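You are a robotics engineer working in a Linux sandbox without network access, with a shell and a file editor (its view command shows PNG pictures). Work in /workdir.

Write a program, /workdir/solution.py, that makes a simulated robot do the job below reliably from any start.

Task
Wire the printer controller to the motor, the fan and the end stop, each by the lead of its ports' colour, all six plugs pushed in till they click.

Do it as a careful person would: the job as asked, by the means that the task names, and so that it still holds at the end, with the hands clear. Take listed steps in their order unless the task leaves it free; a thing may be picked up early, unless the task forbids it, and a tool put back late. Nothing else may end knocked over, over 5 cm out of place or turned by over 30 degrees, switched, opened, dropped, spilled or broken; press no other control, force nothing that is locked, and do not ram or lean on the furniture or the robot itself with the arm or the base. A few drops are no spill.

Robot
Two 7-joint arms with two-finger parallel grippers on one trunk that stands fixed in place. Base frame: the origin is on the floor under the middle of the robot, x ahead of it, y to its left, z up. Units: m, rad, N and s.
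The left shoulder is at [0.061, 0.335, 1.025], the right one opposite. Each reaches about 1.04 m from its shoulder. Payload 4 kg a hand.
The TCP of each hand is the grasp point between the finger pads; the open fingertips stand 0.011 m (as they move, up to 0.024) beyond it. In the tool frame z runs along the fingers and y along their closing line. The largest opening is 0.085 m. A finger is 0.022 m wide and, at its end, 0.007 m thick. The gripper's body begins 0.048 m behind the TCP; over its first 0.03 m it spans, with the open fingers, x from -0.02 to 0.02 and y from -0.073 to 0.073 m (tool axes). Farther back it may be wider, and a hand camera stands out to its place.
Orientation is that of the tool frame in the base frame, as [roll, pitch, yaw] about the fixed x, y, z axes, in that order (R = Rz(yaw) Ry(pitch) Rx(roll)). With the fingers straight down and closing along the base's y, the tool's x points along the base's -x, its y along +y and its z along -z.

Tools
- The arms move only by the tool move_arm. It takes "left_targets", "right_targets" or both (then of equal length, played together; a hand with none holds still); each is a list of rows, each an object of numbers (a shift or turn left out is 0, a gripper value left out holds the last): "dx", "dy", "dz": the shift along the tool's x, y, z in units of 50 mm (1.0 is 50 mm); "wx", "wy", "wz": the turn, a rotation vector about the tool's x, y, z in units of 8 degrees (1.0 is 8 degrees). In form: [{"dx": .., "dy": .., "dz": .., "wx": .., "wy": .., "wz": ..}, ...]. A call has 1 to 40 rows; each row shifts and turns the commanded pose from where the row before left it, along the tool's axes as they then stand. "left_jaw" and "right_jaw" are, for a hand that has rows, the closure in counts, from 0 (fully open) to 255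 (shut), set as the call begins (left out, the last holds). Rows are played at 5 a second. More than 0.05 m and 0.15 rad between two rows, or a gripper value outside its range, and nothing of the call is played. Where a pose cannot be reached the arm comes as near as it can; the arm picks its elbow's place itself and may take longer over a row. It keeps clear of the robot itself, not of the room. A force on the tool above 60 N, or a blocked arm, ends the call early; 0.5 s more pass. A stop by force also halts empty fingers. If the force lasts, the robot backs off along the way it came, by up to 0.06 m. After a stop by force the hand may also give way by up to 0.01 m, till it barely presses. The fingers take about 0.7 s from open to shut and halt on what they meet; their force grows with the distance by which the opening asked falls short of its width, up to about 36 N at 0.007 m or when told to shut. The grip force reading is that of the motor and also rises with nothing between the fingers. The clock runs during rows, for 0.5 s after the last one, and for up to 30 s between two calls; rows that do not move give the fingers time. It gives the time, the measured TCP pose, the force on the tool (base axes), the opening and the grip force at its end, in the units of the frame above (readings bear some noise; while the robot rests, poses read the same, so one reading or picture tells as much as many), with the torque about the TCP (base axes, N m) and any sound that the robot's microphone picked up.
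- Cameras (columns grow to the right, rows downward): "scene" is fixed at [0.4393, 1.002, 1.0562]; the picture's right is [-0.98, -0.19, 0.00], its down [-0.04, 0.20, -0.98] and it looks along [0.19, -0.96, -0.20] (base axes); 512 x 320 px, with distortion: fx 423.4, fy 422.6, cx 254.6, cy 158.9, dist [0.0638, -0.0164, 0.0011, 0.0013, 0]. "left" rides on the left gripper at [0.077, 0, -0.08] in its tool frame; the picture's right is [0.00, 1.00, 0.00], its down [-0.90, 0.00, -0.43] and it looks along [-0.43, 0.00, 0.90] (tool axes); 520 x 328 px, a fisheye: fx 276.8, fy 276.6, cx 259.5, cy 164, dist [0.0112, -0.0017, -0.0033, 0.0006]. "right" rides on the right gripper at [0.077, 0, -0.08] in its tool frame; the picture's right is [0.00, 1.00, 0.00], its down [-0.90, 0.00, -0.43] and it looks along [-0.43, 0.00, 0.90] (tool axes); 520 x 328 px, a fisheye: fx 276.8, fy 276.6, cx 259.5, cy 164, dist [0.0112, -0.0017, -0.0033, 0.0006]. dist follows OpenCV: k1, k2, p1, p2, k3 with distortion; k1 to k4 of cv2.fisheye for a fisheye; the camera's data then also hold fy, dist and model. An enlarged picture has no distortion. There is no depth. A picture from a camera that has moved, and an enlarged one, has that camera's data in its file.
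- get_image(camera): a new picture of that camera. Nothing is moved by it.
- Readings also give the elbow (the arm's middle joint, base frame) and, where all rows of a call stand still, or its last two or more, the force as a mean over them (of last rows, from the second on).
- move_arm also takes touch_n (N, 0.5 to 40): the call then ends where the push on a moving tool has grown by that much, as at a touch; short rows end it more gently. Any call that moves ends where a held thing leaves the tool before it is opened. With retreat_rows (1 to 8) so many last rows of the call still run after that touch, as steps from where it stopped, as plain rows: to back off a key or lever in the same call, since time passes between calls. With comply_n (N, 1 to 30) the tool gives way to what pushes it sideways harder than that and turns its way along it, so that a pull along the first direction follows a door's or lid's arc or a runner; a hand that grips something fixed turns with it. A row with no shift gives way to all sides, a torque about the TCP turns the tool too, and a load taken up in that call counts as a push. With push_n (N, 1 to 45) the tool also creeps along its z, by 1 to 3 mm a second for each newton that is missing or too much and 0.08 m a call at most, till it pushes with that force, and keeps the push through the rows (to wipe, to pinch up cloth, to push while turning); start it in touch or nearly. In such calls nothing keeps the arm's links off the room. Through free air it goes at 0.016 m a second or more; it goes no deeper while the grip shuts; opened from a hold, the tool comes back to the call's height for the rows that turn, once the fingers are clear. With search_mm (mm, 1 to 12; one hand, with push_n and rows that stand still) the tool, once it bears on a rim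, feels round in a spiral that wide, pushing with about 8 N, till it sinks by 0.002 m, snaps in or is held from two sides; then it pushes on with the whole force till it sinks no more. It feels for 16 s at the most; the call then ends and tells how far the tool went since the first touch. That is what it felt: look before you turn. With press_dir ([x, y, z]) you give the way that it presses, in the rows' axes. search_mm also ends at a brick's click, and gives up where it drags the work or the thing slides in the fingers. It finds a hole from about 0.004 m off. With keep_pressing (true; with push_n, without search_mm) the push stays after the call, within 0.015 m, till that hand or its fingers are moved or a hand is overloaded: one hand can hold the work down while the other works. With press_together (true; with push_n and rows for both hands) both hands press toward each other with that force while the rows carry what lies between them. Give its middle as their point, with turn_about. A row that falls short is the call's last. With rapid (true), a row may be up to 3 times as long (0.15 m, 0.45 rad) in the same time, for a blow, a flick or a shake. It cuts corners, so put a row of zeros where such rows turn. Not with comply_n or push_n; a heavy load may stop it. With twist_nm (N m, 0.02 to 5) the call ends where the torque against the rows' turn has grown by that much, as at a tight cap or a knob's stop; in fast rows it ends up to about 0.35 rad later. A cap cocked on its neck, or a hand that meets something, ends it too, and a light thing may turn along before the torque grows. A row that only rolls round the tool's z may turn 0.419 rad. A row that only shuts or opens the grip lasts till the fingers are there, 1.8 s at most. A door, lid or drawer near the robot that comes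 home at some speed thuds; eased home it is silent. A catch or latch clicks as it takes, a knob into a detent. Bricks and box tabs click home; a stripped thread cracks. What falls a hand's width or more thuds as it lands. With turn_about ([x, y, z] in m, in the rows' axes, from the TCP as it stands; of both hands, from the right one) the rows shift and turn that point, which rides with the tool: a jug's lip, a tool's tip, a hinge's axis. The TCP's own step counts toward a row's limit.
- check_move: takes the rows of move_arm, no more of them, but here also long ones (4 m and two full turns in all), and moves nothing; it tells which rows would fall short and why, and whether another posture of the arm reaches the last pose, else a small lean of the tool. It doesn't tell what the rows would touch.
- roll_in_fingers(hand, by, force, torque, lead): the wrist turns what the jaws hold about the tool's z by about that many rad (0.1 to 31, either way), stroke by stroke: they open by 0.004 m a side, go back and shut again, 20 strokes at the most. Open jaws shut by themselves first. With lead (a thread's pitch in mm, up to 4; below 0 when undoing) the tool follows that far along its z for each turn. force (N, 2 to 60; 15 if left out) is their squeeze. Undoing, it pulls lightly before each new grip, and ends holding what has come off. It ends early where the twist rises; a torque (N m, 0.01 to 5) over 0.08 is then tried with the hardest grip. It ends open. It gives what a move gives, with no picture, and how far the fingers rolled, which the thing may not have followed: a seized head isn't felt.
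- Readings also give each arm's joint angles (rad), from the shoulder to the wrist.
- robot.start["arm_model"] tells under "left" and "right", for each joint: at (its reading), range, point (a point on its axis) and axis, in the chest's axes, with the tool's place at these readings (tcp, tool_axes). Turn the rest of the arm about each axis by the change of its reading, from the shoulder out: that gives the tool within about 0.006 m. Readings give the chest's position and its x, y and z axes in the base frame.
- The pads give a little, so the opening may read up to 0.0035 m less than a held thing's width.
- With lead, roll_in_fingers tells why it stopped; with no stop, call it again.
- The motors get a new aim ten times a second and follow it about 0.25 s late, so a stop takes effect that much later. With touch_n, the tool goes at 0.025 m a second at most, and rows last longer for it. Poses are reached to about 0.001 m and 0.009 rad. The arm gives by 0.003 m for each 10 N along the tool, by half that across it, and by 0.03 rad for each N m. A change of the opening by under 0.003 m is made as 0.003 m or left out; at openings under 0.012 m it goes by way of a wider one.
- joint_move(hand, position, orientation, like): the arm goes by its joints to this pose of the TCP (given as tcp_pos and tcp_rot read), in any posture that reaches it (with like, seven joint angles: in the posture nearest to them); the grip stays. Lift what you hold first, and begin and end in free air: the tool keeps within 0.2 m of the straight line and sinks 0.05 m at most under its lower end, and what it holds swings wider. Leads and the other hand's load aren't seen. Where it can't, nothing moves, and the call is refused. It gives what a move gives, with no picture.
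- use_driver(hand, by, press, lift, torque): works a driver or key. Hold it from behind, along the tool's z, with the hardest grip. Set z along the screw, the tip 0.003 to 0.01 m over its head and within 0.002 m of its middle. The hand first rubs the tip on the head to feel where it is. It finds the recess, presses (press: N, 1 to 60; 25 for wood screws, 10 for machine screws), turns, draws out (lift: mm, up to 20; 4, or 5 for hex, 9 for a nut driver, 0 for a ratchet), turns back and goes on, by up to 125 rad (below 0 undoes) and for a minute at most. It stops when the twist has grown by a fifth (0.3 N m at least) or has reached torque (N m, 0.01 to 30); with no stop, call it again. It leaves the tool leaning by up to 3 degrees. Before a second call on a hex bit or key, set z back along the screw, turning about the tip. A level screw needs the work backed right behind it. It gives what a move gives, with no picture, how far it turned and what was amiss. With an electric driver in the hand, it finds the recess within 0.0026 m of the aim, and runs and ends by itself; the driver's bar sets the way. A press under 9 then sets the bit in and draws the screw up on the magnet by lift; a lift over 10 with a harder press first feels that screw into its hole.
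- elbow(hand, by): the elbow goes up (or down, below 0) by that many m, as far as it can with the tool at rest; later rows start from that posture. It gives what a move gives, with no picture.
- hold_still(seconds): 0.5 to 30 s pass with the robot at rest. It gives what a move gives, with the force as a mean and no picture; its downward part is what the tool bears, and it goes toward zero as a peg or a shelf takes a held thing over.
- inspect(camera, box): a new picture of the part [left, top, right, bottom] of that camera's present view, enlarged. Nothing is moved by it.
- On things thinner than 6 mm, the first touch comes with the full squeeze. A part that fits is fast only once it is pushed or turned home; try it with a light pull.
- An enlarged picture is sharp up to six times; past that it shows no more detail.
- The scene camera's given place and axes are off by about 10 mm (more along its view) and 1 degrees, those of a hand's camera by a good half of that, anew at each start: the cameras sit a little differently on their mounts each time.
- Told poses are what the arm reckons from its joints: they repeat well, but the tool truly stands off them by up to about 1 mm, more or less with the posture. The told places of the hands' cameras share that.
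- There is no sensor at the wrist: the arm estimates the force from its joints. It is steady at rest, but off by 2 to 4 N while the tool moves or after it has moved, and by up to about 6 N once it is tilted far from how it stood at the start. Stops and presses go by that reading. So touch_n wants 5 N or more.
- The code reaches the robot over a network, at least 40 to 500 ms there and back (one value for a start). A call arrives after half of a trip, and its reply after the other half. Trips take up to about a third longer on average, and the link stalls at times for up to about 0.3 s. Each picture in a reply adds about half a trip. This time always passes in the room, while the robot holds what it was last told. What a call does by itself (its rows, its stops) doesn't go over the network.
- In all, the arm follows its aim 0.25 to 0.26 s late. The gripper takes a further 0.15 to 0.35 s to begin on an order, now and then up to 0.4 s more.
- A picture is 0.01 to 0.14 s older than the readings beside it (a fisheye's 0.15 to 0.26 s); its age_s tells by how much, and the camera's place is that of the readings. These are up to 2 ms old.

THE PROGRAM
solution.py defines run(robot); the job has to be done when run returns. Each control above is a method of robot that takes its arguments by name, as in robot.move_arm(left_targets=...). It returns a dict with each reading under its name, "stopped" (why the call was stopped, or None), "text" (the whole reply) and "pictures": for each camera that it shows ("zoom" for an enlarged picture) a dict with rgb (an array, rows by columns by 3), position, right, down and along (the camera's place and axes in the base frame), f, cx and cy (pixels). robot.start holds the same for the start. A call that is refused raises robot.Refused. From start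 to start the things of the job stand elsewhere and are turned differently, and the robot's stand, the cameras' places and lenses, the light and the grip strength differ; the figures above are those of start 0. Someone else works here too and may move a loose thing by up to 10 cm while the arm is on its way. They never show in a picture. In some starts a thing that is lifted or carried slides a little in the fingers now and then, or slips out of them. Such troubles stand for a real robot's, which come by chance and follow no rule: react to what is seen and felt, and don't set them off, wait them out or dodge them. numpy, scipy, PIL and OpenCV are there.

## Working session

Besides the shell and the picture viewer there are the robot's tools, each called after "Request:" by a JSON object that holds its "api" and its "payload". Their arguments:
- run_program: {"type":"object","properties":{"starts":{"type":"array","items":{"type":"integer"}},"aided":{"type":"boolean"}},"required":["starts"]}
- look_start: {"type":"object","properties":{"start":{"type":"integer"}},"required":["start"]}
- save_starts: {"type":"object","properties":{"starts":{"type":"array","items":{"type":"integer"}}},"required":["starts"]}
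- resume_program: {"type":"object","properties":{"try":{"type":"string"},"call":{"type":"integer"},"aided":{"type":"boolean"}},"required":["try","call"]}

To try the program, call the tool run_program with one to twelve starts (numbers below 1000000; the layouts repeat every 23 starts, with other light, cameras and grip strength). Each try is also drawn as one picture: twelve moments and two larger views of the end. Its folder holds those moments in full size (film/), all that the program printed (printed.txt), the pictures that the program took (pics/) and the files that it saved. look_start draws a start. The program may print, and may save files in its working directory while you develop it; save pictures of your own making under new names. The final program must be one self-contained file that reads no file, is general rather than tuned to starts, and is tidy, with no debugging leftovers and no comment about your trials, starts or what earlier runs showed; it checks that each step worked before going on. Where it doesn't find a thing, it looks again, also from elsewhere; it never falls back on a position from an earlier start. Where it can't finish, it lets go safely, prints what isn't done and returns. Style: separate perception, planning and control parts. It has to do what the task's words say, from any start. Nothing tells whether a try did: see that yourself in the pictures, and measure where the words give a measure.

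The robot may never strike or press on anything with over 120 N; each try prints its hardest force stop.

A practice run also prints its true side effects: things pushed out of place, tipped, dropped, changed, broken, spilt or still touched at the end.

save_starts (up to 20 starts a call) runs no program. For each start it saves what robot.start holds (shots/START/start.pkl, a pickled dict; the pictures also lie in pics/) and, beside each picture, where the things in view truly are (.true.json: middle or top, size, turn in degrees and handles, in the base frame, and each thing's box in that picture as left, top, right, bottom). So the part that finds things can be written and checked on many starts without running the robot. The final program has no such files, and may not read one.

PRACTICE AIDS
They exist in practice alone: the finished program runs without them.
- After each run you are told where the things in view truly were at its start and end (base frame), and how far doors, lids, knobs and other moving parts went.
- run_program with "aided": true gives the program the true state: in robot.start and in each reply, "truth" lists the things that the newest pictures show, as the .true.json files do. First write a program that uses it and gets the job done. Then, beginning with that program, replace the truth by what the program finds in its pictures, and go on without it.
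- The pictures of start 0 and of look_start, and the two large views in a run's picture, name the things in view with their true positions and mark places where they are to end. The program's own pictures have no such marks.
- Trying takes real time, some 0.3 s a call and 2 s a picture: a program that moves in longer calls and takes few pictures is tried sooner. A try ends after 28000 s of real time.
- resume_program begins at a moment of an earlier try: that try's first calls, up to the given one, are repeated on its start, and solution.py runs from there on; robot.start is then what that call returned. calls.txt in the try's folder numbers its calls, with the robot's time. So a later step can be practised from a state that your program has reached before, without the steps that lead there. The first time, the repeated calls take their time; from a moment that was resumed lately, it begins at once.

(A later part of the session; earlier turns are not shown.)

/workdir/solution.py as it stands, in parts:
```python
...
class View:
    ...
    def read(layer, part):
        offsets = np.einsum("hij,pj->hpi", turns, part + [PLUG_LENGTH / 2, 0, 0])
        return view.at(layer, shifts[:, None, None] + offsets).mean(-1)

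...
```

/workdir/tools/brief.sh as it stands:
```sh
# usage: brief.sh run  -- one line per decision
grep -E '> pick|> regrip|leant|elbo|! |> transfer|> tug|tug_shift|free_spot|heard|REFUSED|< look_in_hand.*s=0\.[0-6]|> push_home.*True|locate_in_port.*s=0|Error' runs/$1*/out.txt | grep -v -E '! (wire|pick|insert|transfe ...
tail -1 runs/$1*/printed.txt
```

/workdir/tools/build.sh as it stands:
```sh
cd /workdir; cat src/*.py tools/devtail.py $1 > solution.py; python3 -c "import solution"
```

```bash
cd /workdir; cat src/c_planning.py
```

```text
# ---------------------------------------------------------------- planning

APPROACH = 40 * MM  # the last stretch to a grip runs along the fingers
STANDOFF = 20 * MM  # from a port to the front of a plug that is about to go in
UPRIGHT = Pose([-16.5 * MM, 0, 0])  # where the fingers' middle line crosses a plug that is to be pushed in
LEAN = 12 * DEG  # keeps the knuckles off the boxes


def hand_axes(heading=0.0, lean=0.0, roll=0.0):
    """Fingers down with the camera behind them. lean tips them toward the heading, roll to its left."""
    return turn(heading * UP) @ turn([roll, 0, 0]) @ turn([0, -lean, 0]) @ np.diag([-1.0, 1.0, -1.0])


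def withdrawn(hand, distance):
    return hand @ Pose([0, 0, -distance])


def stretch(hand):
    return np.linalg.norm(withdrawn(hand, WRIST_BEHIND_TCP).p - SHOULDER)


def elbow_at(hand, swivel):
    length, axis = stretch(hand), unit(withdrawn(hand, WRIST_BEHIND_TCP).p - SHOULDER)
    along = (UPPER_ARM ** 2 - FOREARM ** 2 + length ** 2) / (2 * length)
    inward = unit(np.cross(axis, UP))
    outward = np.cos(swivel) * np.cross(inward, axis) + np.sin(swivel) * inward
    return SHOULDER + along * axis + np.sqrt(max(UPPER_ARM ** 2 - along ** 2, 0)) * outward


def elbow_shift(hand, elbow):
    """How far to raise the elbow (below 0, to lower it) so that it stays on the robot's side, away from any wall."""
    swivel = min(np.arange(-120, 121, 2) * DEG, key=lambda swivel: np.linalg.norm(elbow_at(hand, swivel) - elbow))
    if swivel > SWIVEL - 18 * DEG or abs(swivel) < 12 * DEG:
        return 0.0
    return np.clip(elbow_at(hand, SWIVEL if swivel > 0 else 0)[2] - elbow[2], -0.35, 0.35)


def is_reached(hand, reach=EASY_REACH):
    forearm = unit(withdrawn(hand, WRIST_BEHIND_TCP).p - elbow_at(hand, SWIVEL))
    return stretch(hand) < reach and forearm @ hand.R[:, 2] > np.cos(MOST_BEND)


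def wrist_turn(hands):
    """How far the arm's last joint turns as the hand goes through these poses."""
    elbows = np.array([hand.inverse()(elbow_at(hand, SWIVEL)) for hand in hands])
    angles = np.unwrap(np.arctan2(elbows[:, 1], elbows[:, 0]))
    return angles[0] - angles[-1]


def within_reach(hand, pivot):
    """The hand, tilted about the pivot toward the shoulder as far as the arm's length and the wrist call for."""
    axis = unit(np.cross(UP, SHOULDER - pivot))
    for angle in np.arange(60) * DEG:
        tilted = Pose(pivot, turn(angle * axis)) @ hand.moved(-pivot)
        if is_reached(tilted):
            break
    return tilted


def viewing_pose(camera, target, heading, slant, distance, roll=0.0):
    """The hand's pose for a look at target along a ray that slants toward heading and rolls to its left."""
    axes = hand_axes(heading, slant - 15 * DEG, roll)
    eye = target - distance * hand_axes(heading, slant, roll)[:, 2]
    return within_reach(Pose(eye - axes @ camera.p, axes), target)


def free_view(row, camera, target, heading, slant, distance, roll=0.0):
    """A viewing pose at that distance or as much farther as leaves the open hand room, or None."""
    for farther in np.arange(0, 0.2, 0.02):
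        hand = viewing_pose(camera, target, heading, slant, distance + farther, roll)
        if (withdrawn(hand, WRIST_BEHIND_TCP).p[0] - SHOULDER[0] > LEAST_REACH and is_reached(hand)
                and room_for(row, [hand], FULL_OPENING) > 15 * MM
                and hand(fingertips(FULL_OPENING))[:, 2].min() > row.bench + 0.05):
            return hand
    return None


def close_views(row, camera, target):
    """The hand's poses for up to three close looks from different sides, the steepest first."""
    hands, sights = [], []
    for slant, roll in np.array([(10, 0), (10, 35), (10, -35), (45, 0), (30, 25), (30, -25)]) * DEG:
        hand = free_view(row, camera, target, row.heading, slant, 0.23, roll)
        if hand is None or len(hands) == 3:
            continue
        sight = unit(target - hand(camera.p))
        open_to_view = row.clearance(target - np.outer(np.arange(15, 150, 3) * MM, sight)) > 4 * MM
        if not hands or open_to_view and all(sight @ other < np.cos(20 * DEG) for other in sights):
            hands.append(hand)
            sights.append(sight)
    return hands


@lru_cache
def hand_surface(opening):
    """Points on the fingers, the gripper's body, the wrist and the camera, in the tool frame."""
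    pad, half = FINGER_WIDTH / 2 / MM, opening / 2 / MM
    behind_tips = [0, 34, 40, 50, 88, 102, 130, 200]
    deep = [pad, pad, 20, 20, 20, 38, 40, 45]
    wide = [half + 8, half + 8, half + 20, half + 32, max(half + 32, 65), max(half + 32, 65), 50, 45]
    side = np.linspace(-1, 1, 13)
    ring = np.vstack([grid(side, [-1, 1]), grid([-1, 1], side)])
    levels = [np.c_[ring * [np.interp(d, behind_tips, deep), np.interp(d, behind_tips, wide)],
                    np.full(len(ring), TIPS_BEYOND_TCP / MM - d)] for d in (*range(0, 200, 6), 280, 370)]
    camera = grid(np.linspace(45, 105, 5), np.linspace(-25, 25, 5), np.linspace(-125, -68, 5))
    return np.vstack([*levels, camera]) * MM


def fingertips(opening):
    return grid([-FINGER_WIDTH / 2, FINGER_WIDTH / 2],
                np.array([-1, 1]) * (opening / 2 + FINGER_THICKNESS), [TIPS_BEYOND_TCP])


def room_for(row, hands, opening, without=None):
    """The least gap between the hand, at any of these poses, and the row or the space behind it."""
    points = np.vstack([hand(hand_surface(round(opening, 3))) for hand in hands])
    return min(row.clearance(points, without), BACK_ROOM - row.frame.inverse()(points)[:, 0].max())


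def between(start, end, step, angle=0.1):
    """Evenly spaced poses from start (left out) to end, no more than step or angle apart."""
    rotation = Rotation.from_matrix(start.R.T @ end.R).as_rotvec()
    count = int(max(np.linalg.norm(end.p - start.p) / step, np.linalg.norm(rotation) / angle)) + 1
    return [Pose(start.p + share * (end.p - start.p), start.R @ turn(share * rotation))
            for share in np.arange(1, count + 1) / count]


def route(row, start, goal, opening):
    """Waypoints up, across and down to goal, on the lowest way that clears the row and the seated leads."""
    for height in row.bench + np.array([0.095, 0.125, 0.16, 0.2]):
        over = [hand.moved(max(height - hand.p[2], 0) * UP) for hand in (start, goal)]
        over = [within_reach(hand, hand([0, 0, TIPS_BEYOND_TCP])) for hand in over]
        if room_for(row, between(*over, 15 * MM), opening) > 10 * MM:
            break
    return [*over, goal]


# Grips.

@dataclass(frozen=True)
class Style:
    """A way to take hold of something on the bench, in that thing's frame."""
    back: float  # from the front of the plug to the fingers' middle line
    lean: float
    roll: float
    gap: float  # beside each pad before closing
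    height: float  # of the fingertips over the bench; 0 is by touch
    cost: float


def styles(backs, leans, rolls):
    """Styles from millimetres and degrees, cheapest first. High ones pass over a cable that lies beside the plug."""
    found = []
    for back, lean, roll in itertools.product(backs, leans, rolls):
        for gap, height in ((2.5, 0),) if roll else itertools.product((5, 2.5), (1, 4.5)):
            cost = (0.06 * abs(back - 16.5) + 0.012 * abs(lean - 12) + 0.06 * abs(roll) + 0.1 * (5 - gap)
                    + 0.1 * max(height - 1, 0))
            found.append(Style(back * MM, lean * DEG, roll * DEG, gap * MM, height * MM, cost))
    return sorted(found, key=lambda style: style.cost)


PLUG_STYLES = styles((-2, 4, 10, 14, 16.5, 19, 22, 25), (-20, -10, 0, 6, 12, 18, 25, 35),
                     (0, 8, -8, 13, -13, 17, -17, 20, -20))
REGRIP_STYLE = Style(-UPRIGHT.p[0], LEAN, 0, 3 * MM, 1 * MM, 0)
REGRIP_COST = 1.5
EASY_GRIP, HARD_GRIP = 4.8, 10.0  # the most that a grip may cost before and after the lead has been tugged at
CABLE_STYLES = [Style(0, lean * DEG, 0, 5 * MM, 0, 0.02 * lean) for lean in (0, 12, 25)]


@dataclass
class Grip:
    style: Style
    hand: Pose
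    opening: float  # before closing
    width: float  # the most that the opening can be once the fingers have closed
    cost: float


def count_near(pose, others, distance):
    return sum(np.linalg.norm(pose.p - other.p) < distance for other in others)


def place_grip(style, thing, width, height, bench):
    """The grip of a style on a thing, as deep as the bench allows; None if the pads would hardly reach its sides."""
    span = width * np.cos(style.roll) + height * abs(np.sin(style.roll))
    opening = span + 2 * style.gap
    hand = thing @ Pose([-style.back, 0, 0], hand_axes(0, style.lean, style.roll))
    if hand.R[2, 2] > -0.7:
        return None
    too_low = bench + style.height - hand(fingertips(opening))[:, 2].min()
    hand = withdrawn(hand, max(too_low / -hand.R[2, 2], TIPS_BEYOND_TCP - 6 * MM))
    if height <= CABLE_WIDTH:
        return Grip(style, hand, opening, span, style.cost)
    pad_ends = grid(np.linspace(-0.5, 0.5, 22) * FINGER_WIDTH, [-span / 2, span / 2], [TIPS_BEYOND_TCP])
    tips = thing.inverse()(hand(pad_ends))
    bites = np.clip(height / 2 - tips[:, 2], 0, height) * (abs(tips[:, 0] + PLUG_LENGTH / 2) < PLUG_LENGTH / 2)
    bite = bites.reshape(-1, 2).mean(0).min()
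    if bite < (0.6 * MM if style.roll else 1.8 * MM):
        return None
    return Grip(style, hand, opening, span, style.cost + 0.3 * max(5 - bite / MM, 0))


def clutter(grip, around):
    """A cost for the leads that the fingers would land on, and for a raised cable that would be caught between them."""
    def occupied(across, rise):
        points = grid(np.linspace(-1, 1, 9) * FINGER_WIDTH / 2, across, TIPS_BEYOND_TCP - rise)
        return around.occupied(grip.hand(points)).reshape(-1, len(across), len(rise))

    low, high = np.array([0.5, 2, 4, 6, 9]) * MM, np.arange(13, 42, 2.5) * MM
    aside = np.linspace(grip.width / 2 + 1.8 * MM, grip.opening / 2 + FINGER_THICKNESS + 0.5 * MM, 6)
    inner = np.where(aside < grip.opening / 2 + FINGER_THICKNESS / 2, 1.5, 0.5)[:, None]
    landed_on = np.mean([occupied(side * aside, np.r_[low, high[::2]]) * inner for side in (-1, 1)])
    caught = occupied(np.linspace(-1, 1, 11) * (grip.opening / 2 + 1 * MM), high)
    return 40 * landed_on + min(0.3 * caught.sum(), 5)


def is_clear(row, grip):
    way = [withdrawn(grip.hand, distance) for distance in (0, APPROACH / 2, APPROACH)]
    return (all(stretch(hand) > 0.9 * LEAST_REACH and is_reached(hand, FULL_REACH) for hand in way)
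            and room_for(row, way, grip.opening) > 3 * MM)


def best_grip(grips, row, around, misses, limit, surcharge=lambda grip: 0):
    """The cheapest grip for which there is room, or None. misses are hand poses at grips that failed."""
    best = None
    for grip in filter(None, grips):
        if grip.cost >= limit or stretch(grip.hand) > FULL_REACH:
            continue
        grip.cost += 1.5 * count_near(grip.hand, misses, 3 * MM) + 1.2 * count_near(grip.hand, misses, 14 * MM)
        grip.cost += clutter(grip, around) if around else 0
        if grip.cost < limit and is_clear(row, grip):
            grip.cost += surcharge(grip)
            if grip.cost < limit:
                best, limit = grip, grip.cost
    return best


def plug_grip(row, plug, port, around, misses, limit):
    """The best grip on a loose plug, across its width or its height, or None. It costs more if it can't push it in."""
    def surcharge(grip):
        held = grip.hand.inverse() @ plug.pose
        square = not grip.style.roll and abs(held.R[1, 1]) >= 0.7
        return 0 if square and is_good_hold(row, port, squared(held)) else REGRIP_COST

    sides = [(plug.pose, PLUG_WIDTH[plug.colour], PLUG_HEIGHT),
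             (right_way_up(plug.pose @ Pose(R=turn([np.pi / 2, 0, 0]))), PLUG_HEIGHT, PLUG_WIDTH[plug.colour])]
    grips = (place_grip(style, *side, row.bench) for style in PLUG_STYLES for side in sides if side[0].R[2, 2] > 0.4)
    return best_grip(grips, row, around, misses, limit, surcharge)


def cable_grip(row, plug, view, misses):
    """The best grip on a plug's cable, as near to the plug as may be, or None."""
    grips = []
    for pose in find_cable(view, row, plug.colour):
        distance = np.linalg.norm(pose.p - plug.pose([-45 * MM, 0, 0]))
        for heading, style in itertools.product(pose.heading + np.array([0, np.pi]), CABLE_STYLES):
            if distance < 0.16 and abs(wrapped(heading - row.heading)) < 110 * DEG:
                grips.append(place_grip(style, level(pose.p, heading), CABLE_WIDTH + 4 * MM, 0, row.bench))
                grips[-1].cost += distance / 0.05
    return best_grip(grips, row, Surroundings([view], row, plug), misses, limit=12.0)


def is_good_hold(row, port, held, margin=0.0):
    """Whether the hand can seat a plug that it holds at the pose held: by its body, within reach and with room."""
    seated = port.pose @ held.inverse()
    waiting = port.pose @ Pose([-STANDOFF, 0, 0]) @ held.inverse()
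    pads = held.inverse()([0, 0, TIPS_BEYOND_TCP - 5 * MM])
    return (-pads[0] < PLUG_LENGTH + 1 * MM + margin / 2 and abs(held.R[2, 0]) < np.sin(29 * DEG)
            and max(stretch(seated), stretch(waiting)) < EASY_REACH + margin
            and room_for(row, [seated], PLUG_WIDTH[port.colour], without=port) > 1.5 * MM - margin / 6)


def squared(held):
    """A plug's pose in the hand once the pads have centred it and laid its sides flat."""
    pitch = np.arctan2(held.R[2, 0], -held.R[0, 0])
    return Pose(held.p * [1, 0, 1], np.diag([-1.0, 1.0, -1.0]) @ turn([0, pitch, 0]))


def resting_hand(spot, held):
    """The hand's pose that lays the plug flat at the spot, or as nearly as the hand can tilt."""
    hand = spot @ held.inverse()
    axis = np.cross(hand.R[:, 2], -UP)
    excess = max(np.arccos(-hand.R[2, 2]) - 40 * DEG, 0)
    return within_reach(Pose(spot.p, turn(excess * unit(axis))) @ hand.moved(-spot.p), spot.p)


def slide_to(hand, goal, axis):
    """Waypoints for open fingers that are around a plug: first into line with it, then along its axis to goal."""
    tips = hand([0, 0, TIPS_BEYOND_TCP]) - goal([0, 0, TIPS_BEYOND_TCP])
    over = goal.moved(max(tips[2], 3 * MM) * UP)
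    return [over.moved(axis * (tips @ axis)), over, goal]


def updated_hold(held, seen, eye):
    """A plug's pose in the hand after a new look. Unless it has slid, only a shift across the sight line counts."""
    change = (held.inverse() @ seen).vector()
    ray = unit(held.inverse()(eye))
    across = change[:3] - ray * (ray @ change[:3])
    if np.linalg.norm(across) > 1 * MM or abs(change[3:]).max() > 3 * DEG or np.linalg.norm(change[:3]) > 4 * MM:
        return seen
    return held @ Pose(across)


def grip_in_port(plug_pose, roll=0.0):
    """The hand's pose for taking hold of a plug that sticks in a port."""
    depth = 7 * MM if roll else 2 * MM
    return withdrawn(plug_pose @ Pose(UPRIGHT.p, hand_axes(0, LEAN, roll)), TIPS_BEYOND_TCP - depth)


def roll_for(port):
    """The hand's roll at the port: none if an upright hand reaches it, else across the plug's diagonal."""
    toward_shoulder = -np.sign(port.pose.inverse()(SHOULDER)[1])
    diagonal = np.arctan2(PLUG_HEIGHT - 2 * PLUG_ROUNDING, PLUG_WIDTH[port.colour] - 2 * PLUG_ROUNDING)
    for roll in toward_shoulder * np.array([0, diagonal, diagonal + 8 * DEG, diagonal + 16 * DEG]):
        hand = grip_in_port(port.pose, roll)
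        if max(stretch(hand), stretch(hand.moved(-STANDOFF * port.pose.R[:, 0]))) < EASY_REACH - 3 * MM:
            break
    return roll


def anchors_of(row, colour):
    """Where a lead's cable is held by a seated plug."""
    return [port.pose([-50 * MM, 0, 0]) for port in row.ports_of(colour) if port.filled]


def free_spot(row, port, near, surroundings, tried, held=None, to_stay=True):
    """A level pose on the bench, not far from near, where a port's plug would lie free and within easy reach.

    tried are spots that have been used before; held is the plug's pose in the hand.
    If the plug is to stay there, its lead should not be crossed.
    """
    hand = withdrawn(Pose(UPRIGHT.p, hand_axes(0, LEAN)), TIPS_BEYOND_TCP)
    area = grid(np.arange(-40, 12, 3) * MM, np.arange(-27, 28, 3) * MM, [0])
    anchors, opposite = anchors_of(row, port.colour), row.opposite(port)
    own_side = unit(port.pose.p - opposite.pose.p)
    spots = []
    for x, y, angle in grid(np.arange(-150, -30, 10) * MM, np.arange(-240, 241, 10) * MM, np.array([0, -20, 20]) * DEG):
        spot = row.frame @ level([x, y, PLUG_HEIGHT / 2], angle)
        distance = np.linalg.norm(spot.p - near.p)
        if distance > 0.3 or not LEAST_REACH < stretch(spot @ hand) < EASY_REACH:
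            continue
        crowd = np.max([around.covered(spot(area)) for around in surroundings], 0).mean()
        taut = sum(max(np.linalg.norm(spot([-50 * MM, 0, 0]) - anchor) - 0.7 * SLACK_SPAN, 0) for anchor in anchors)
        crossed = np.clip(50 * MM - (spot.p - opposite.plug_at) @ own_side, 0, 60 * MM) * to_stay
        spots.append((distance + 3 * crowd + 5 * taut + 2 * crossed + 0.03 * abs(angle)
                      + 0.1 * count_near(spot, tried, 20 * MM), spot))
    roomy = (spot for _, spot in sorted(spots, key=lambda spot: spot[0])
             if held is None or room_for(row, [resting_hand(spot, held)], 30 * MM) > 6 * MM)
    return next(roomy, near)


def tug_shift(row, plug, grasp, spot):
    """How to move a grasp on a plug's cable so that the plug follows toward the spot and the lead stays slack."""
    wanted = spot.p - plug.pose.p
    wanted = unit(wanted) * np.clip(np.linalg.norm(wanted), 0.04, 0.1)
    span = SLACK_SPAN - np.linalg.norm(grasp - plug.pose.p)

    def cost(shift):
        taut = sum(max(np.linalg.norm(grasp + shift - anchor) - max(span, np.linalg.norm(grasp - anchor)), 0)
                   for anchor in anchors_of(row, plug.colour))
        push = max(shift @ plug.pose.R[:, 0], 0)
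        return np.linalg.norm(shift - wanted) + 10 * taut + push + (np.linalg.norm(shift) < 0.03)

    return min(grid(*[np.arange(-100, 101, 10) * MM] * 2, [0]), key=cost)


# The order of work.

def pair_with_ports(row, plugs):
    """Tells each loose plug its port. A lead's ends keep theirs from look to look, or it would end up crossed."""
    for colour in COLOURS:
        ends = [plug for plug in plugs if plug.colour == colour]
        empty = [port for port in row.ports_of(colour) if not port.filled]
        pairings = (list(zip(ends, ports)) for ports in itertools.permutations(empty, len(ends)))
        for plug, port in min(pairings, key=lambda pairs: sum(np.sum((a.middle - b.plug_at) ** 2) for a, b in pairs)):
            plug.port, port.plug_at = port, plug.middle


def first_stop(row, port):
    """The port into which a port's plug goes next. One for a far port goes into the controller's first."""
    return row.opposite(port) if roll_for(port) and not row.opposite(port).filled else port


def entanglement(row, plug, plugs):
    """A cost for crossing the plug's own lead, and for the loose plugs under its raised cable, once it is seated."""
    port, opposite = plug.port, row.opposite(plug.port)
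    mate = next((other for other in plugs if other.port is opposite), None)
    first, second = port.pose, (mate or opposite).pose
    points = [first([-25 * MM, 0, 0]), first([-0.16, 0, 0]), second([-0.16, 0, 0]), second([-25 * MM, 0, 0])]
    share = np.linspace(0, 0.35, 20)[:, None]
    leg = sum(weight * share ** k * (1 - share) ** (3 - k) * points[k] for k, weight in enumerate((1, 3, 3, 1)))
    covered = [other for other in plugs
               if other is not plug and np.linalg.norm((leg - other.middle)[:, :2], axis=1).min() < 25 * MM]
    past_mate = (first.p - second.p) @ (first.p - opposite.pose.p) < 0
    in_mates_way = not opposite.filled and first_stop(row, opposite) is port
    return len(covered) + (mate in covered) + 8 * past_mate + 18 * in_mates_way


def next_plug(row, plugs, misses, attempts):
    """The loose plug to take next. attempts counts the steps spent on each lead so far.

    The leads are completed in the order of COLOURS, but first ends go in when it suits: those for far ports early,
    and none over another loose plug if that can be helped. A plug that is awkward to take is seen to early,
    while its other end is free to follow.
    """
    def cost(plug):
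        controller, device = row.ports_of(plug.colour)
        begun = controller.filled or device.filled
        out_of_turn = begun and any(not port.filled for earlier in COLOURS[:COLOURS.index(plug.colour)]
                                    for port in row.ports_of(earlier))
        grip = plug_grip(row, plug, first_stop(row, plug.port), None, misses, EASY_GRIP)
        effort = entanglement(row, plug, plugs)
        if grip is None or grip.cost >= REGRIP_COST:
            effort += 3 if begun else -3
        else:
            effort += min(0.3 * clutter(grip, Surroundings(plug.views, row, plug)), 1)
        far = 40 * max(stretch(grip_in_port(device.pose)) - 0.7, 0) * (not begun and bool(roll_for(device)))
        return effort - far + 20 * out_of_turn - 0.3 * begun + 2 * max(attempts[plug.colour] - 4, 0)

    return min(plugs, key=cost)
```

```bash
cd /workdir; sh tools/brief.sh 032_start1025 170 | grep -v -E 'elbo|locate_in' | tail -70
```

```text
> pick( (yellow <[877.29 230.16  97.5]> s=1.00) (back 16.5 lean 0 roll -20 gap 2.5 h 0) cost 4.32 stretch 0.719
> regrip( )
= free_spot() -> <[728.41 208.75  90.1]> 0.1s
= free_spot() -> <[728.41 208.75  90.1]> 0.4s
#66 t142 T21 <[669.6 226.4 794.1] [-179.9 14.6 -90.6]> F [0.4, -13.3, -1.3] o 15.5 heard: snap
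> transfer( controller/yellow end stop/yellow )
#76 t165 T40 <[661. 202.5 787.5] [-145. 9.7 -83.1]> F [1.3, 0.9, -2.3] o 18.9 heard: pop
#84 t189 T21 <[825.8 227.7 787.3] [-145.5 9.4 -83.9]> F [0.1, -10.6, -3.3] o 18.9 heard: snap
> tug( (blue <[412.2 294.88  68.7]> s=0.91) )
= free_spot() -> <[418.41 208.12  90.1]> 0.4s
= tug_shift() -> [ 10. -90. 0.] 0.0s
> pick( (blue <[414.06 217.53  81.5]> s=0.98) (back 16.5 lean 12 roll 0 gap 5.0 h 1) cost 0.00 stretch 0.397
#129 t286 T21 <[459.7 226.8 795.6] [-179.9 11.2 -90.3]> F [1.1, -1.6, -1.6] o 18.0 heard: snap STOP
> pick( (red <[676.08 222.28  105.5]> s=0.92) (back 16.5 lean 12 roll 0 gap 5.0 h 1) cost 0.00 stretch 0.668
#156 t342 move 8 {'push_n': 29, 'press_dir': [-0.98, 0.01, 0.19]} <[619.8 227. 796.5] [-179.7 10.2 -90.7]> F [2.8, -27.4, -1.6] o 13.3 heard: snap
> transfer( controller/red fan/red )
#165 t364 T40 <[609.5 202.2 786.6] [-140.2 9.3 -82.5]> F [0.6, 2.3, -1.6] o 16.7 heard: pop
#174 t389 move 8 {'push_n': 29, 'press_dir': [-0.98, 0.01, 0.18]} <[748.9 229.5 787.4] [-140.6 7.4 -84.9]> F [-1.6, -27.9, -0.1] o 16.7 heard: snap
> pick( (blue <[491.58 233.86  122.3]> s=0.89) (back 14.0 lean 18 roll 0 gap 5.0 h 1) cost 0.22 stretch 0.532
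#203 t448 move 8 {'push_n': 29, 'press_dir': [-0.96, 0.01, 0.29]} <[569.9 228. 796.5] [179.9 16.1 -90.8]> F [-0.1, -24.8, -1.6] o 18.0 heard: snap
> pick( (red <[578.1 206.63  122.3]> s=0.93) (back 16.5 lean 12 roll 0 gap 5.0 h 1) cost 0.40 stretch 0.598
#228 t498 T21 <[620. 226. 795.6] [180. 10.7 -90.4]> F [3.1, -15.5, -2.3] o 12.7 heard: snap
> tug( (yellow <[763.98 213.08  76.5]> s=0.77) )
= free_spot() -> <[728.45 188.75  90.1]> 0.2s
= tug_shift() -> [-40. -20. 0.] 0.0s
> pick( (yellow <[742.4 207.62  87.9]> s=1.00) (back 16.5 lean 0 roll -20 gap 2.5 h 0) cost 4.58 stretch 0.584
! close_on Setback('the fingers did not close on the yellow plug alone')
! pick Setback('the fingers did not close on the yellow plug alone')
> tug( (yellow <[747.73 210.  88.5]> s=1.00) )
= free_spot() -> <[718.45 188.73  90.1]> 0.2s
= tug_shift() -> [-30. -20. 0.] 0.0s
> pick( (yellow <[732.56 210.65  93.5]> s=0.97) (back 16.5 lean 12 roll 0 gap 5.0 h 1) cost 1.54 stretch 0.709
#312 t655 T21 <[669.7 225.2 798.4] [179.9 11.4 -90.7]> F [1.3, -13.7, -1.0] o 15.5 heard: snap
Done: all six plugs clicked and are seen to be home.
```

```bash
cd /workdir; sh tools/brief.sh 032_start1031 170 | grep -v -E 'elbo|locate_in' | tail -40; cat tools/devtail.py | head -120
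```

```text
> pick( (yellow <[818.06 276.17  111.2]> s=0.93) (back 16.5 lean -20 roll 0 gap 5.0 h 1) cost 1.88 stretch 0.725
> regrip( )
= free_spot() -> <[786.62 267.3  70.]> 0.2s
= free_spot() -> <[786.62 267.3  70.]> 0.4s
#68 t143 T21 <[669.8 326.6 795.4] [-179.9 11.9 -90.5]> F [-0.9, -13.7, -0.2] o 15.5 heard: snap
> transfer( controller/yellow end stop/yellow )
#78 t167 T40 <[660.1 301.6 788. ] [-145.4 10.1 -83.2]> F [-0.5, -0.1, 0.2] o 18.9 heard: pop
< look_in_hand (yellow <[-15.53 0.04 19.55] [-152.4 -11.1 179.7]> s=0.68)
> push_home( end stop/yellow feel=True)
#100 t237 move 8 {'push_n': 29, 'press_dir': [-0.99, 0.02, 0.15]} <[826.9 329.3 788.8] [-153.2 6.9 -88. ]> F [-9.3, -28.1, -4.1] o 18.9 heard: snap stops so far: 2
> tug( (red <[720.72 360.9  103.]> s=0.94) )
= free_spot() -> <[786.59 307.3  70.]> 0.2s
= tug_shift() -> [ 70. -50. 0.] 0.0s
> pick( (blue <[388.41 298.17  104.3]> s=0.91) (back 16.5 lean 12 roll 0 gap 5.0 h 1) cost 0.00 stretch 0.370
#148 t336 T21 <[460. 326.4 794.8] [-179.9 11.3 -90.3]> F [-1.7, -15.6, 1.4] o 18.0 heard: snap stops so far: 2
> pick( (blue <[483.31 320.26  122.9]> s=0.89) (back 16.5 lean 12 roll 0 gap 5.0 h 1) cost 0.00 stretch 0.479
#174 t392 T21 <[569.9 326.2 796.2] [-179.9 10.9 -90.3]> F [-0.5, -14.0, 1.6] o 18.0 heard: snap stops so far: 2
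> pick( (red <[622.9 338.25  104.8]> s=0.91) (back 16.5 lean 12 roll 0 gap 5.0 h 1) cost 0.00 stretch 0.591
#201 t448 move 8 {'push_n': 29, 'press_dir': [-0.98, 0.01, 0.19]} <[619.7 325.9 795.5] [-179.9 9.9 -90.8]> F [-2.8, -29.3, 3.9] o 13.3 heard: snap stops so far: 2
> pick( (red <[761.22 338.36  88.3]> s=0.91) (back 16.5 lean 12 roll 0 gap 5.0 h 1) cost 0.00 stretch 0.704
#228 t503 move 8 {'push_n': 29, 'press_dir': [-0.98, 0.01, 0.19]} <[759.6 326.3 795.5] [179.8 10.4 -90.9]> F [-4.1, -29.7, 3.2] o 13.3 heard: snap stops so far: 2
> pick( (yellow <[683.05 320.65  114.1]> s=0.88) (back 16.5 lean 12 roll 0 gap 5.0 h 1) cost 0.00 stretch 0.665
#253 t554 T21 <[669.9 325.8 796.3] [179.7 11.3 -90.3]> F [-0.4, -12.6, 0.9] o 15.5 heard: snap stops so far: 2
Done: all six plugs clicked and are seen to be home.


# ======== development tracing (not part of the final program)
import pickle as _pickle, traceback as _tb, time as _time, functools as _ft
np.set_printoptions(precision=2, suppress=True, linewidth=200)
_out = None
_depth = [0]
_n = [0]
def _say(*a):
    global _out
    if _out is None: _out = open('out.txt', 'w')
    print('  ' * _depth[0], *a, file=_out, flush=True)
def _f(x):
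    if isinstance(x, Pose):
        e = Rotation.from_matrix(x.R).as_euler('xyz', degrees=True)
        return f"<{x.p*1000} {e.round(1)}>"
    if isinstance(x, Plug): return f"Plug({x.colour} {_f(x.pose)} s={x.score:.2f})"
    if isinstance(x, Port): return f"{x.box}/{x.colour}"
    if isinstance(x, Style): return f"Style(back {x.back/MM:.1f} lean {x.lean/DEG:.0f} roll {x.roll/DEG:.0f} gap {x.gap/MM:.1f} h {x.height/MM:.0f})"
    if isinstance(x, Grip): return f"Grip({_f(x.style)} cost {x.cost:.2f} stretch {stretch(x.hand):.3f} {_f(x.hand)})"
    if isinstance(x, Row): return 'Row' if _quiet[0] else 'Row ' + ' '.join(f"{k}{_f(v)}" for k, v in x.boxes.items())
    if isinstance(x, View): return f'V{getattr(x,"n","")}'
    if isinstance(x, (Job, Arm, Surroundings)): return ''
    if isinstance(x, (list, tuple)): return '[' + ', '.join(_f(y) for y in x) + ']' if len(x) < 13 else f'[{len(x)} items]'
    if isinstance(x, np.ndarray): return str((x * 1000).round(2)) if x.size < 30 else 'array'
    if isinstance(x, float): return f"{x:.4f}"
    return str(x)[:80]
_quiet = [False]
def _trace(owner, name, args=True):
    f = getattr(owner, name) if owner else globals()[name]
    @_ft.wraps(f)
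    def g(*a, **k):
        _quiet[0] = True
        head = name + '(' + (' '.join(_f(x) for x in a) + ' ' + ' '.join(f'{q}={_f(v)}' for q, v in k.items()) if args else '') + ')'
        _quiet[0] = False
        if owner: _say('>', head)
        _depth[0] += 1
        t = _time.process_time()
        try: r = f(*a, **k)
        except Exception as e:
            _depth[0] -= 1; _say('!', name, repr(e)); raise
        _depth[0] -= 1
        if not owner and name == 'plug_grip' and not a[3]: return r
        if not owner: _say('=', head, '->', _f(r), f'{_time.process_time()-t:.1f}s')
        elif r is not None: _say('<', name, _f(r))
        return r
    if owner: setattr(owner, name, g)
    else: globals()[name] = g
for _name in [n for n in vars(Job) if callable(vars(Job)[n]) and not n.startswith('_') and n not in ('look_from', 'look_with', 'report', 'travel', 'work', 'finish', 'step')]: _trace(Job, _name)
for _name in ('find_seam', 'find_controller', 'find_row', 'calibrate', 'find_plugs', 'plug_grip', 'locate_loose', 'locate_released', 'cable_grip', 'free_spot', 'next_plug', 'locate_in_port', 'tug_shift'):
    if _name in globals(): _trace(None, _name, _name in ('locate_in_port',))
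_log = []
class _Spy:
    def __init__(s, robot): s._r = robot; s.start = robot.start; s.Refused = robot.Refused; s.calls = 0; s.last = robot.start
    def __getattr__(s, name):
        f = getattr(s._r, name)
        def g(**k):
            s.calls += 1
            try: r = f(**k)
            except Exception as e:
                _say('REFUSED', name, e); raise
            if name in ('get_image', 'inspect'):
                _n[0] = s.calls
                _log.append(dict(call=s.calls, picture=list(r['pictures'].values())[0], tcp=(tcp(s.last, 'left') @ getattr(_job[0].arm, 'middle', Pose())).vector(), middle=getattr(_job[0].arm, 'middle', Pose()).p, opening=s.last['left_opening'],
                                 mount=_job[0].arm.mount.vector(), row=_row()))
                _say(f'#{s.calls}', name, k.get('box', ''))
                return r
            s.last = r
            extra = [l[:170] for l in r['text'].split('\n') if not l.startswith(('right', 'chest', 'left_', 'clock', 'left joints'))]
            opts = {q: (np.round(v, 2).tolist() if q == 'press_dir' else v) for q, v in k.items() if q not in ('left_targets', 'right_targets', 'position', 'orientation', 'like')}
            _say(f'#{s.calls}', f"t{r['clock']:.0f}", name[:4], len(k.get('left_targets', [])), opts or '', _f(tcp(r, 'left')), 'F', r['left_force'], 'o', round(r['left_opening'] * 1000, 1),
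                 'q', np.round(r['left_joint angles'], 1).tolist(), 'e', np.round(r['left_elbow'], 2).tolist(), *extra)
            return r
        return g
_job = [None]
def _row():
    row = _job[0].row
    return row and (dict((k, v.vector()) for k, v in row.boxes.items()), [p.filled for p in row.ports])
_init = Job.__init__
def _init2(self, robot):
    _job[0] = self; _init(self, robot)
Job.__init__ = _init2
_vinit = View.__init__
def _vinit2(self, *a, **k):
    _vinit(self, *a, **k); self.n = _n[0]
View.__init__ = _vinit2
_run = run
def run(robot):
    try:
        (globals().get('experiment') or _run)(_Spy(robot))
    except Exception:
        _say(_tb.format_exc()); print(_tb.format_exc()[-600:])
    finally:
        _pickle.dump(_log, open('log.pkl', 'wb'))
```

```bash
cd /workdir; sh tools/build.sh; python3 -c "import ast;ast.parse(open('solution.py').read())"
```

```text
(no output)
```

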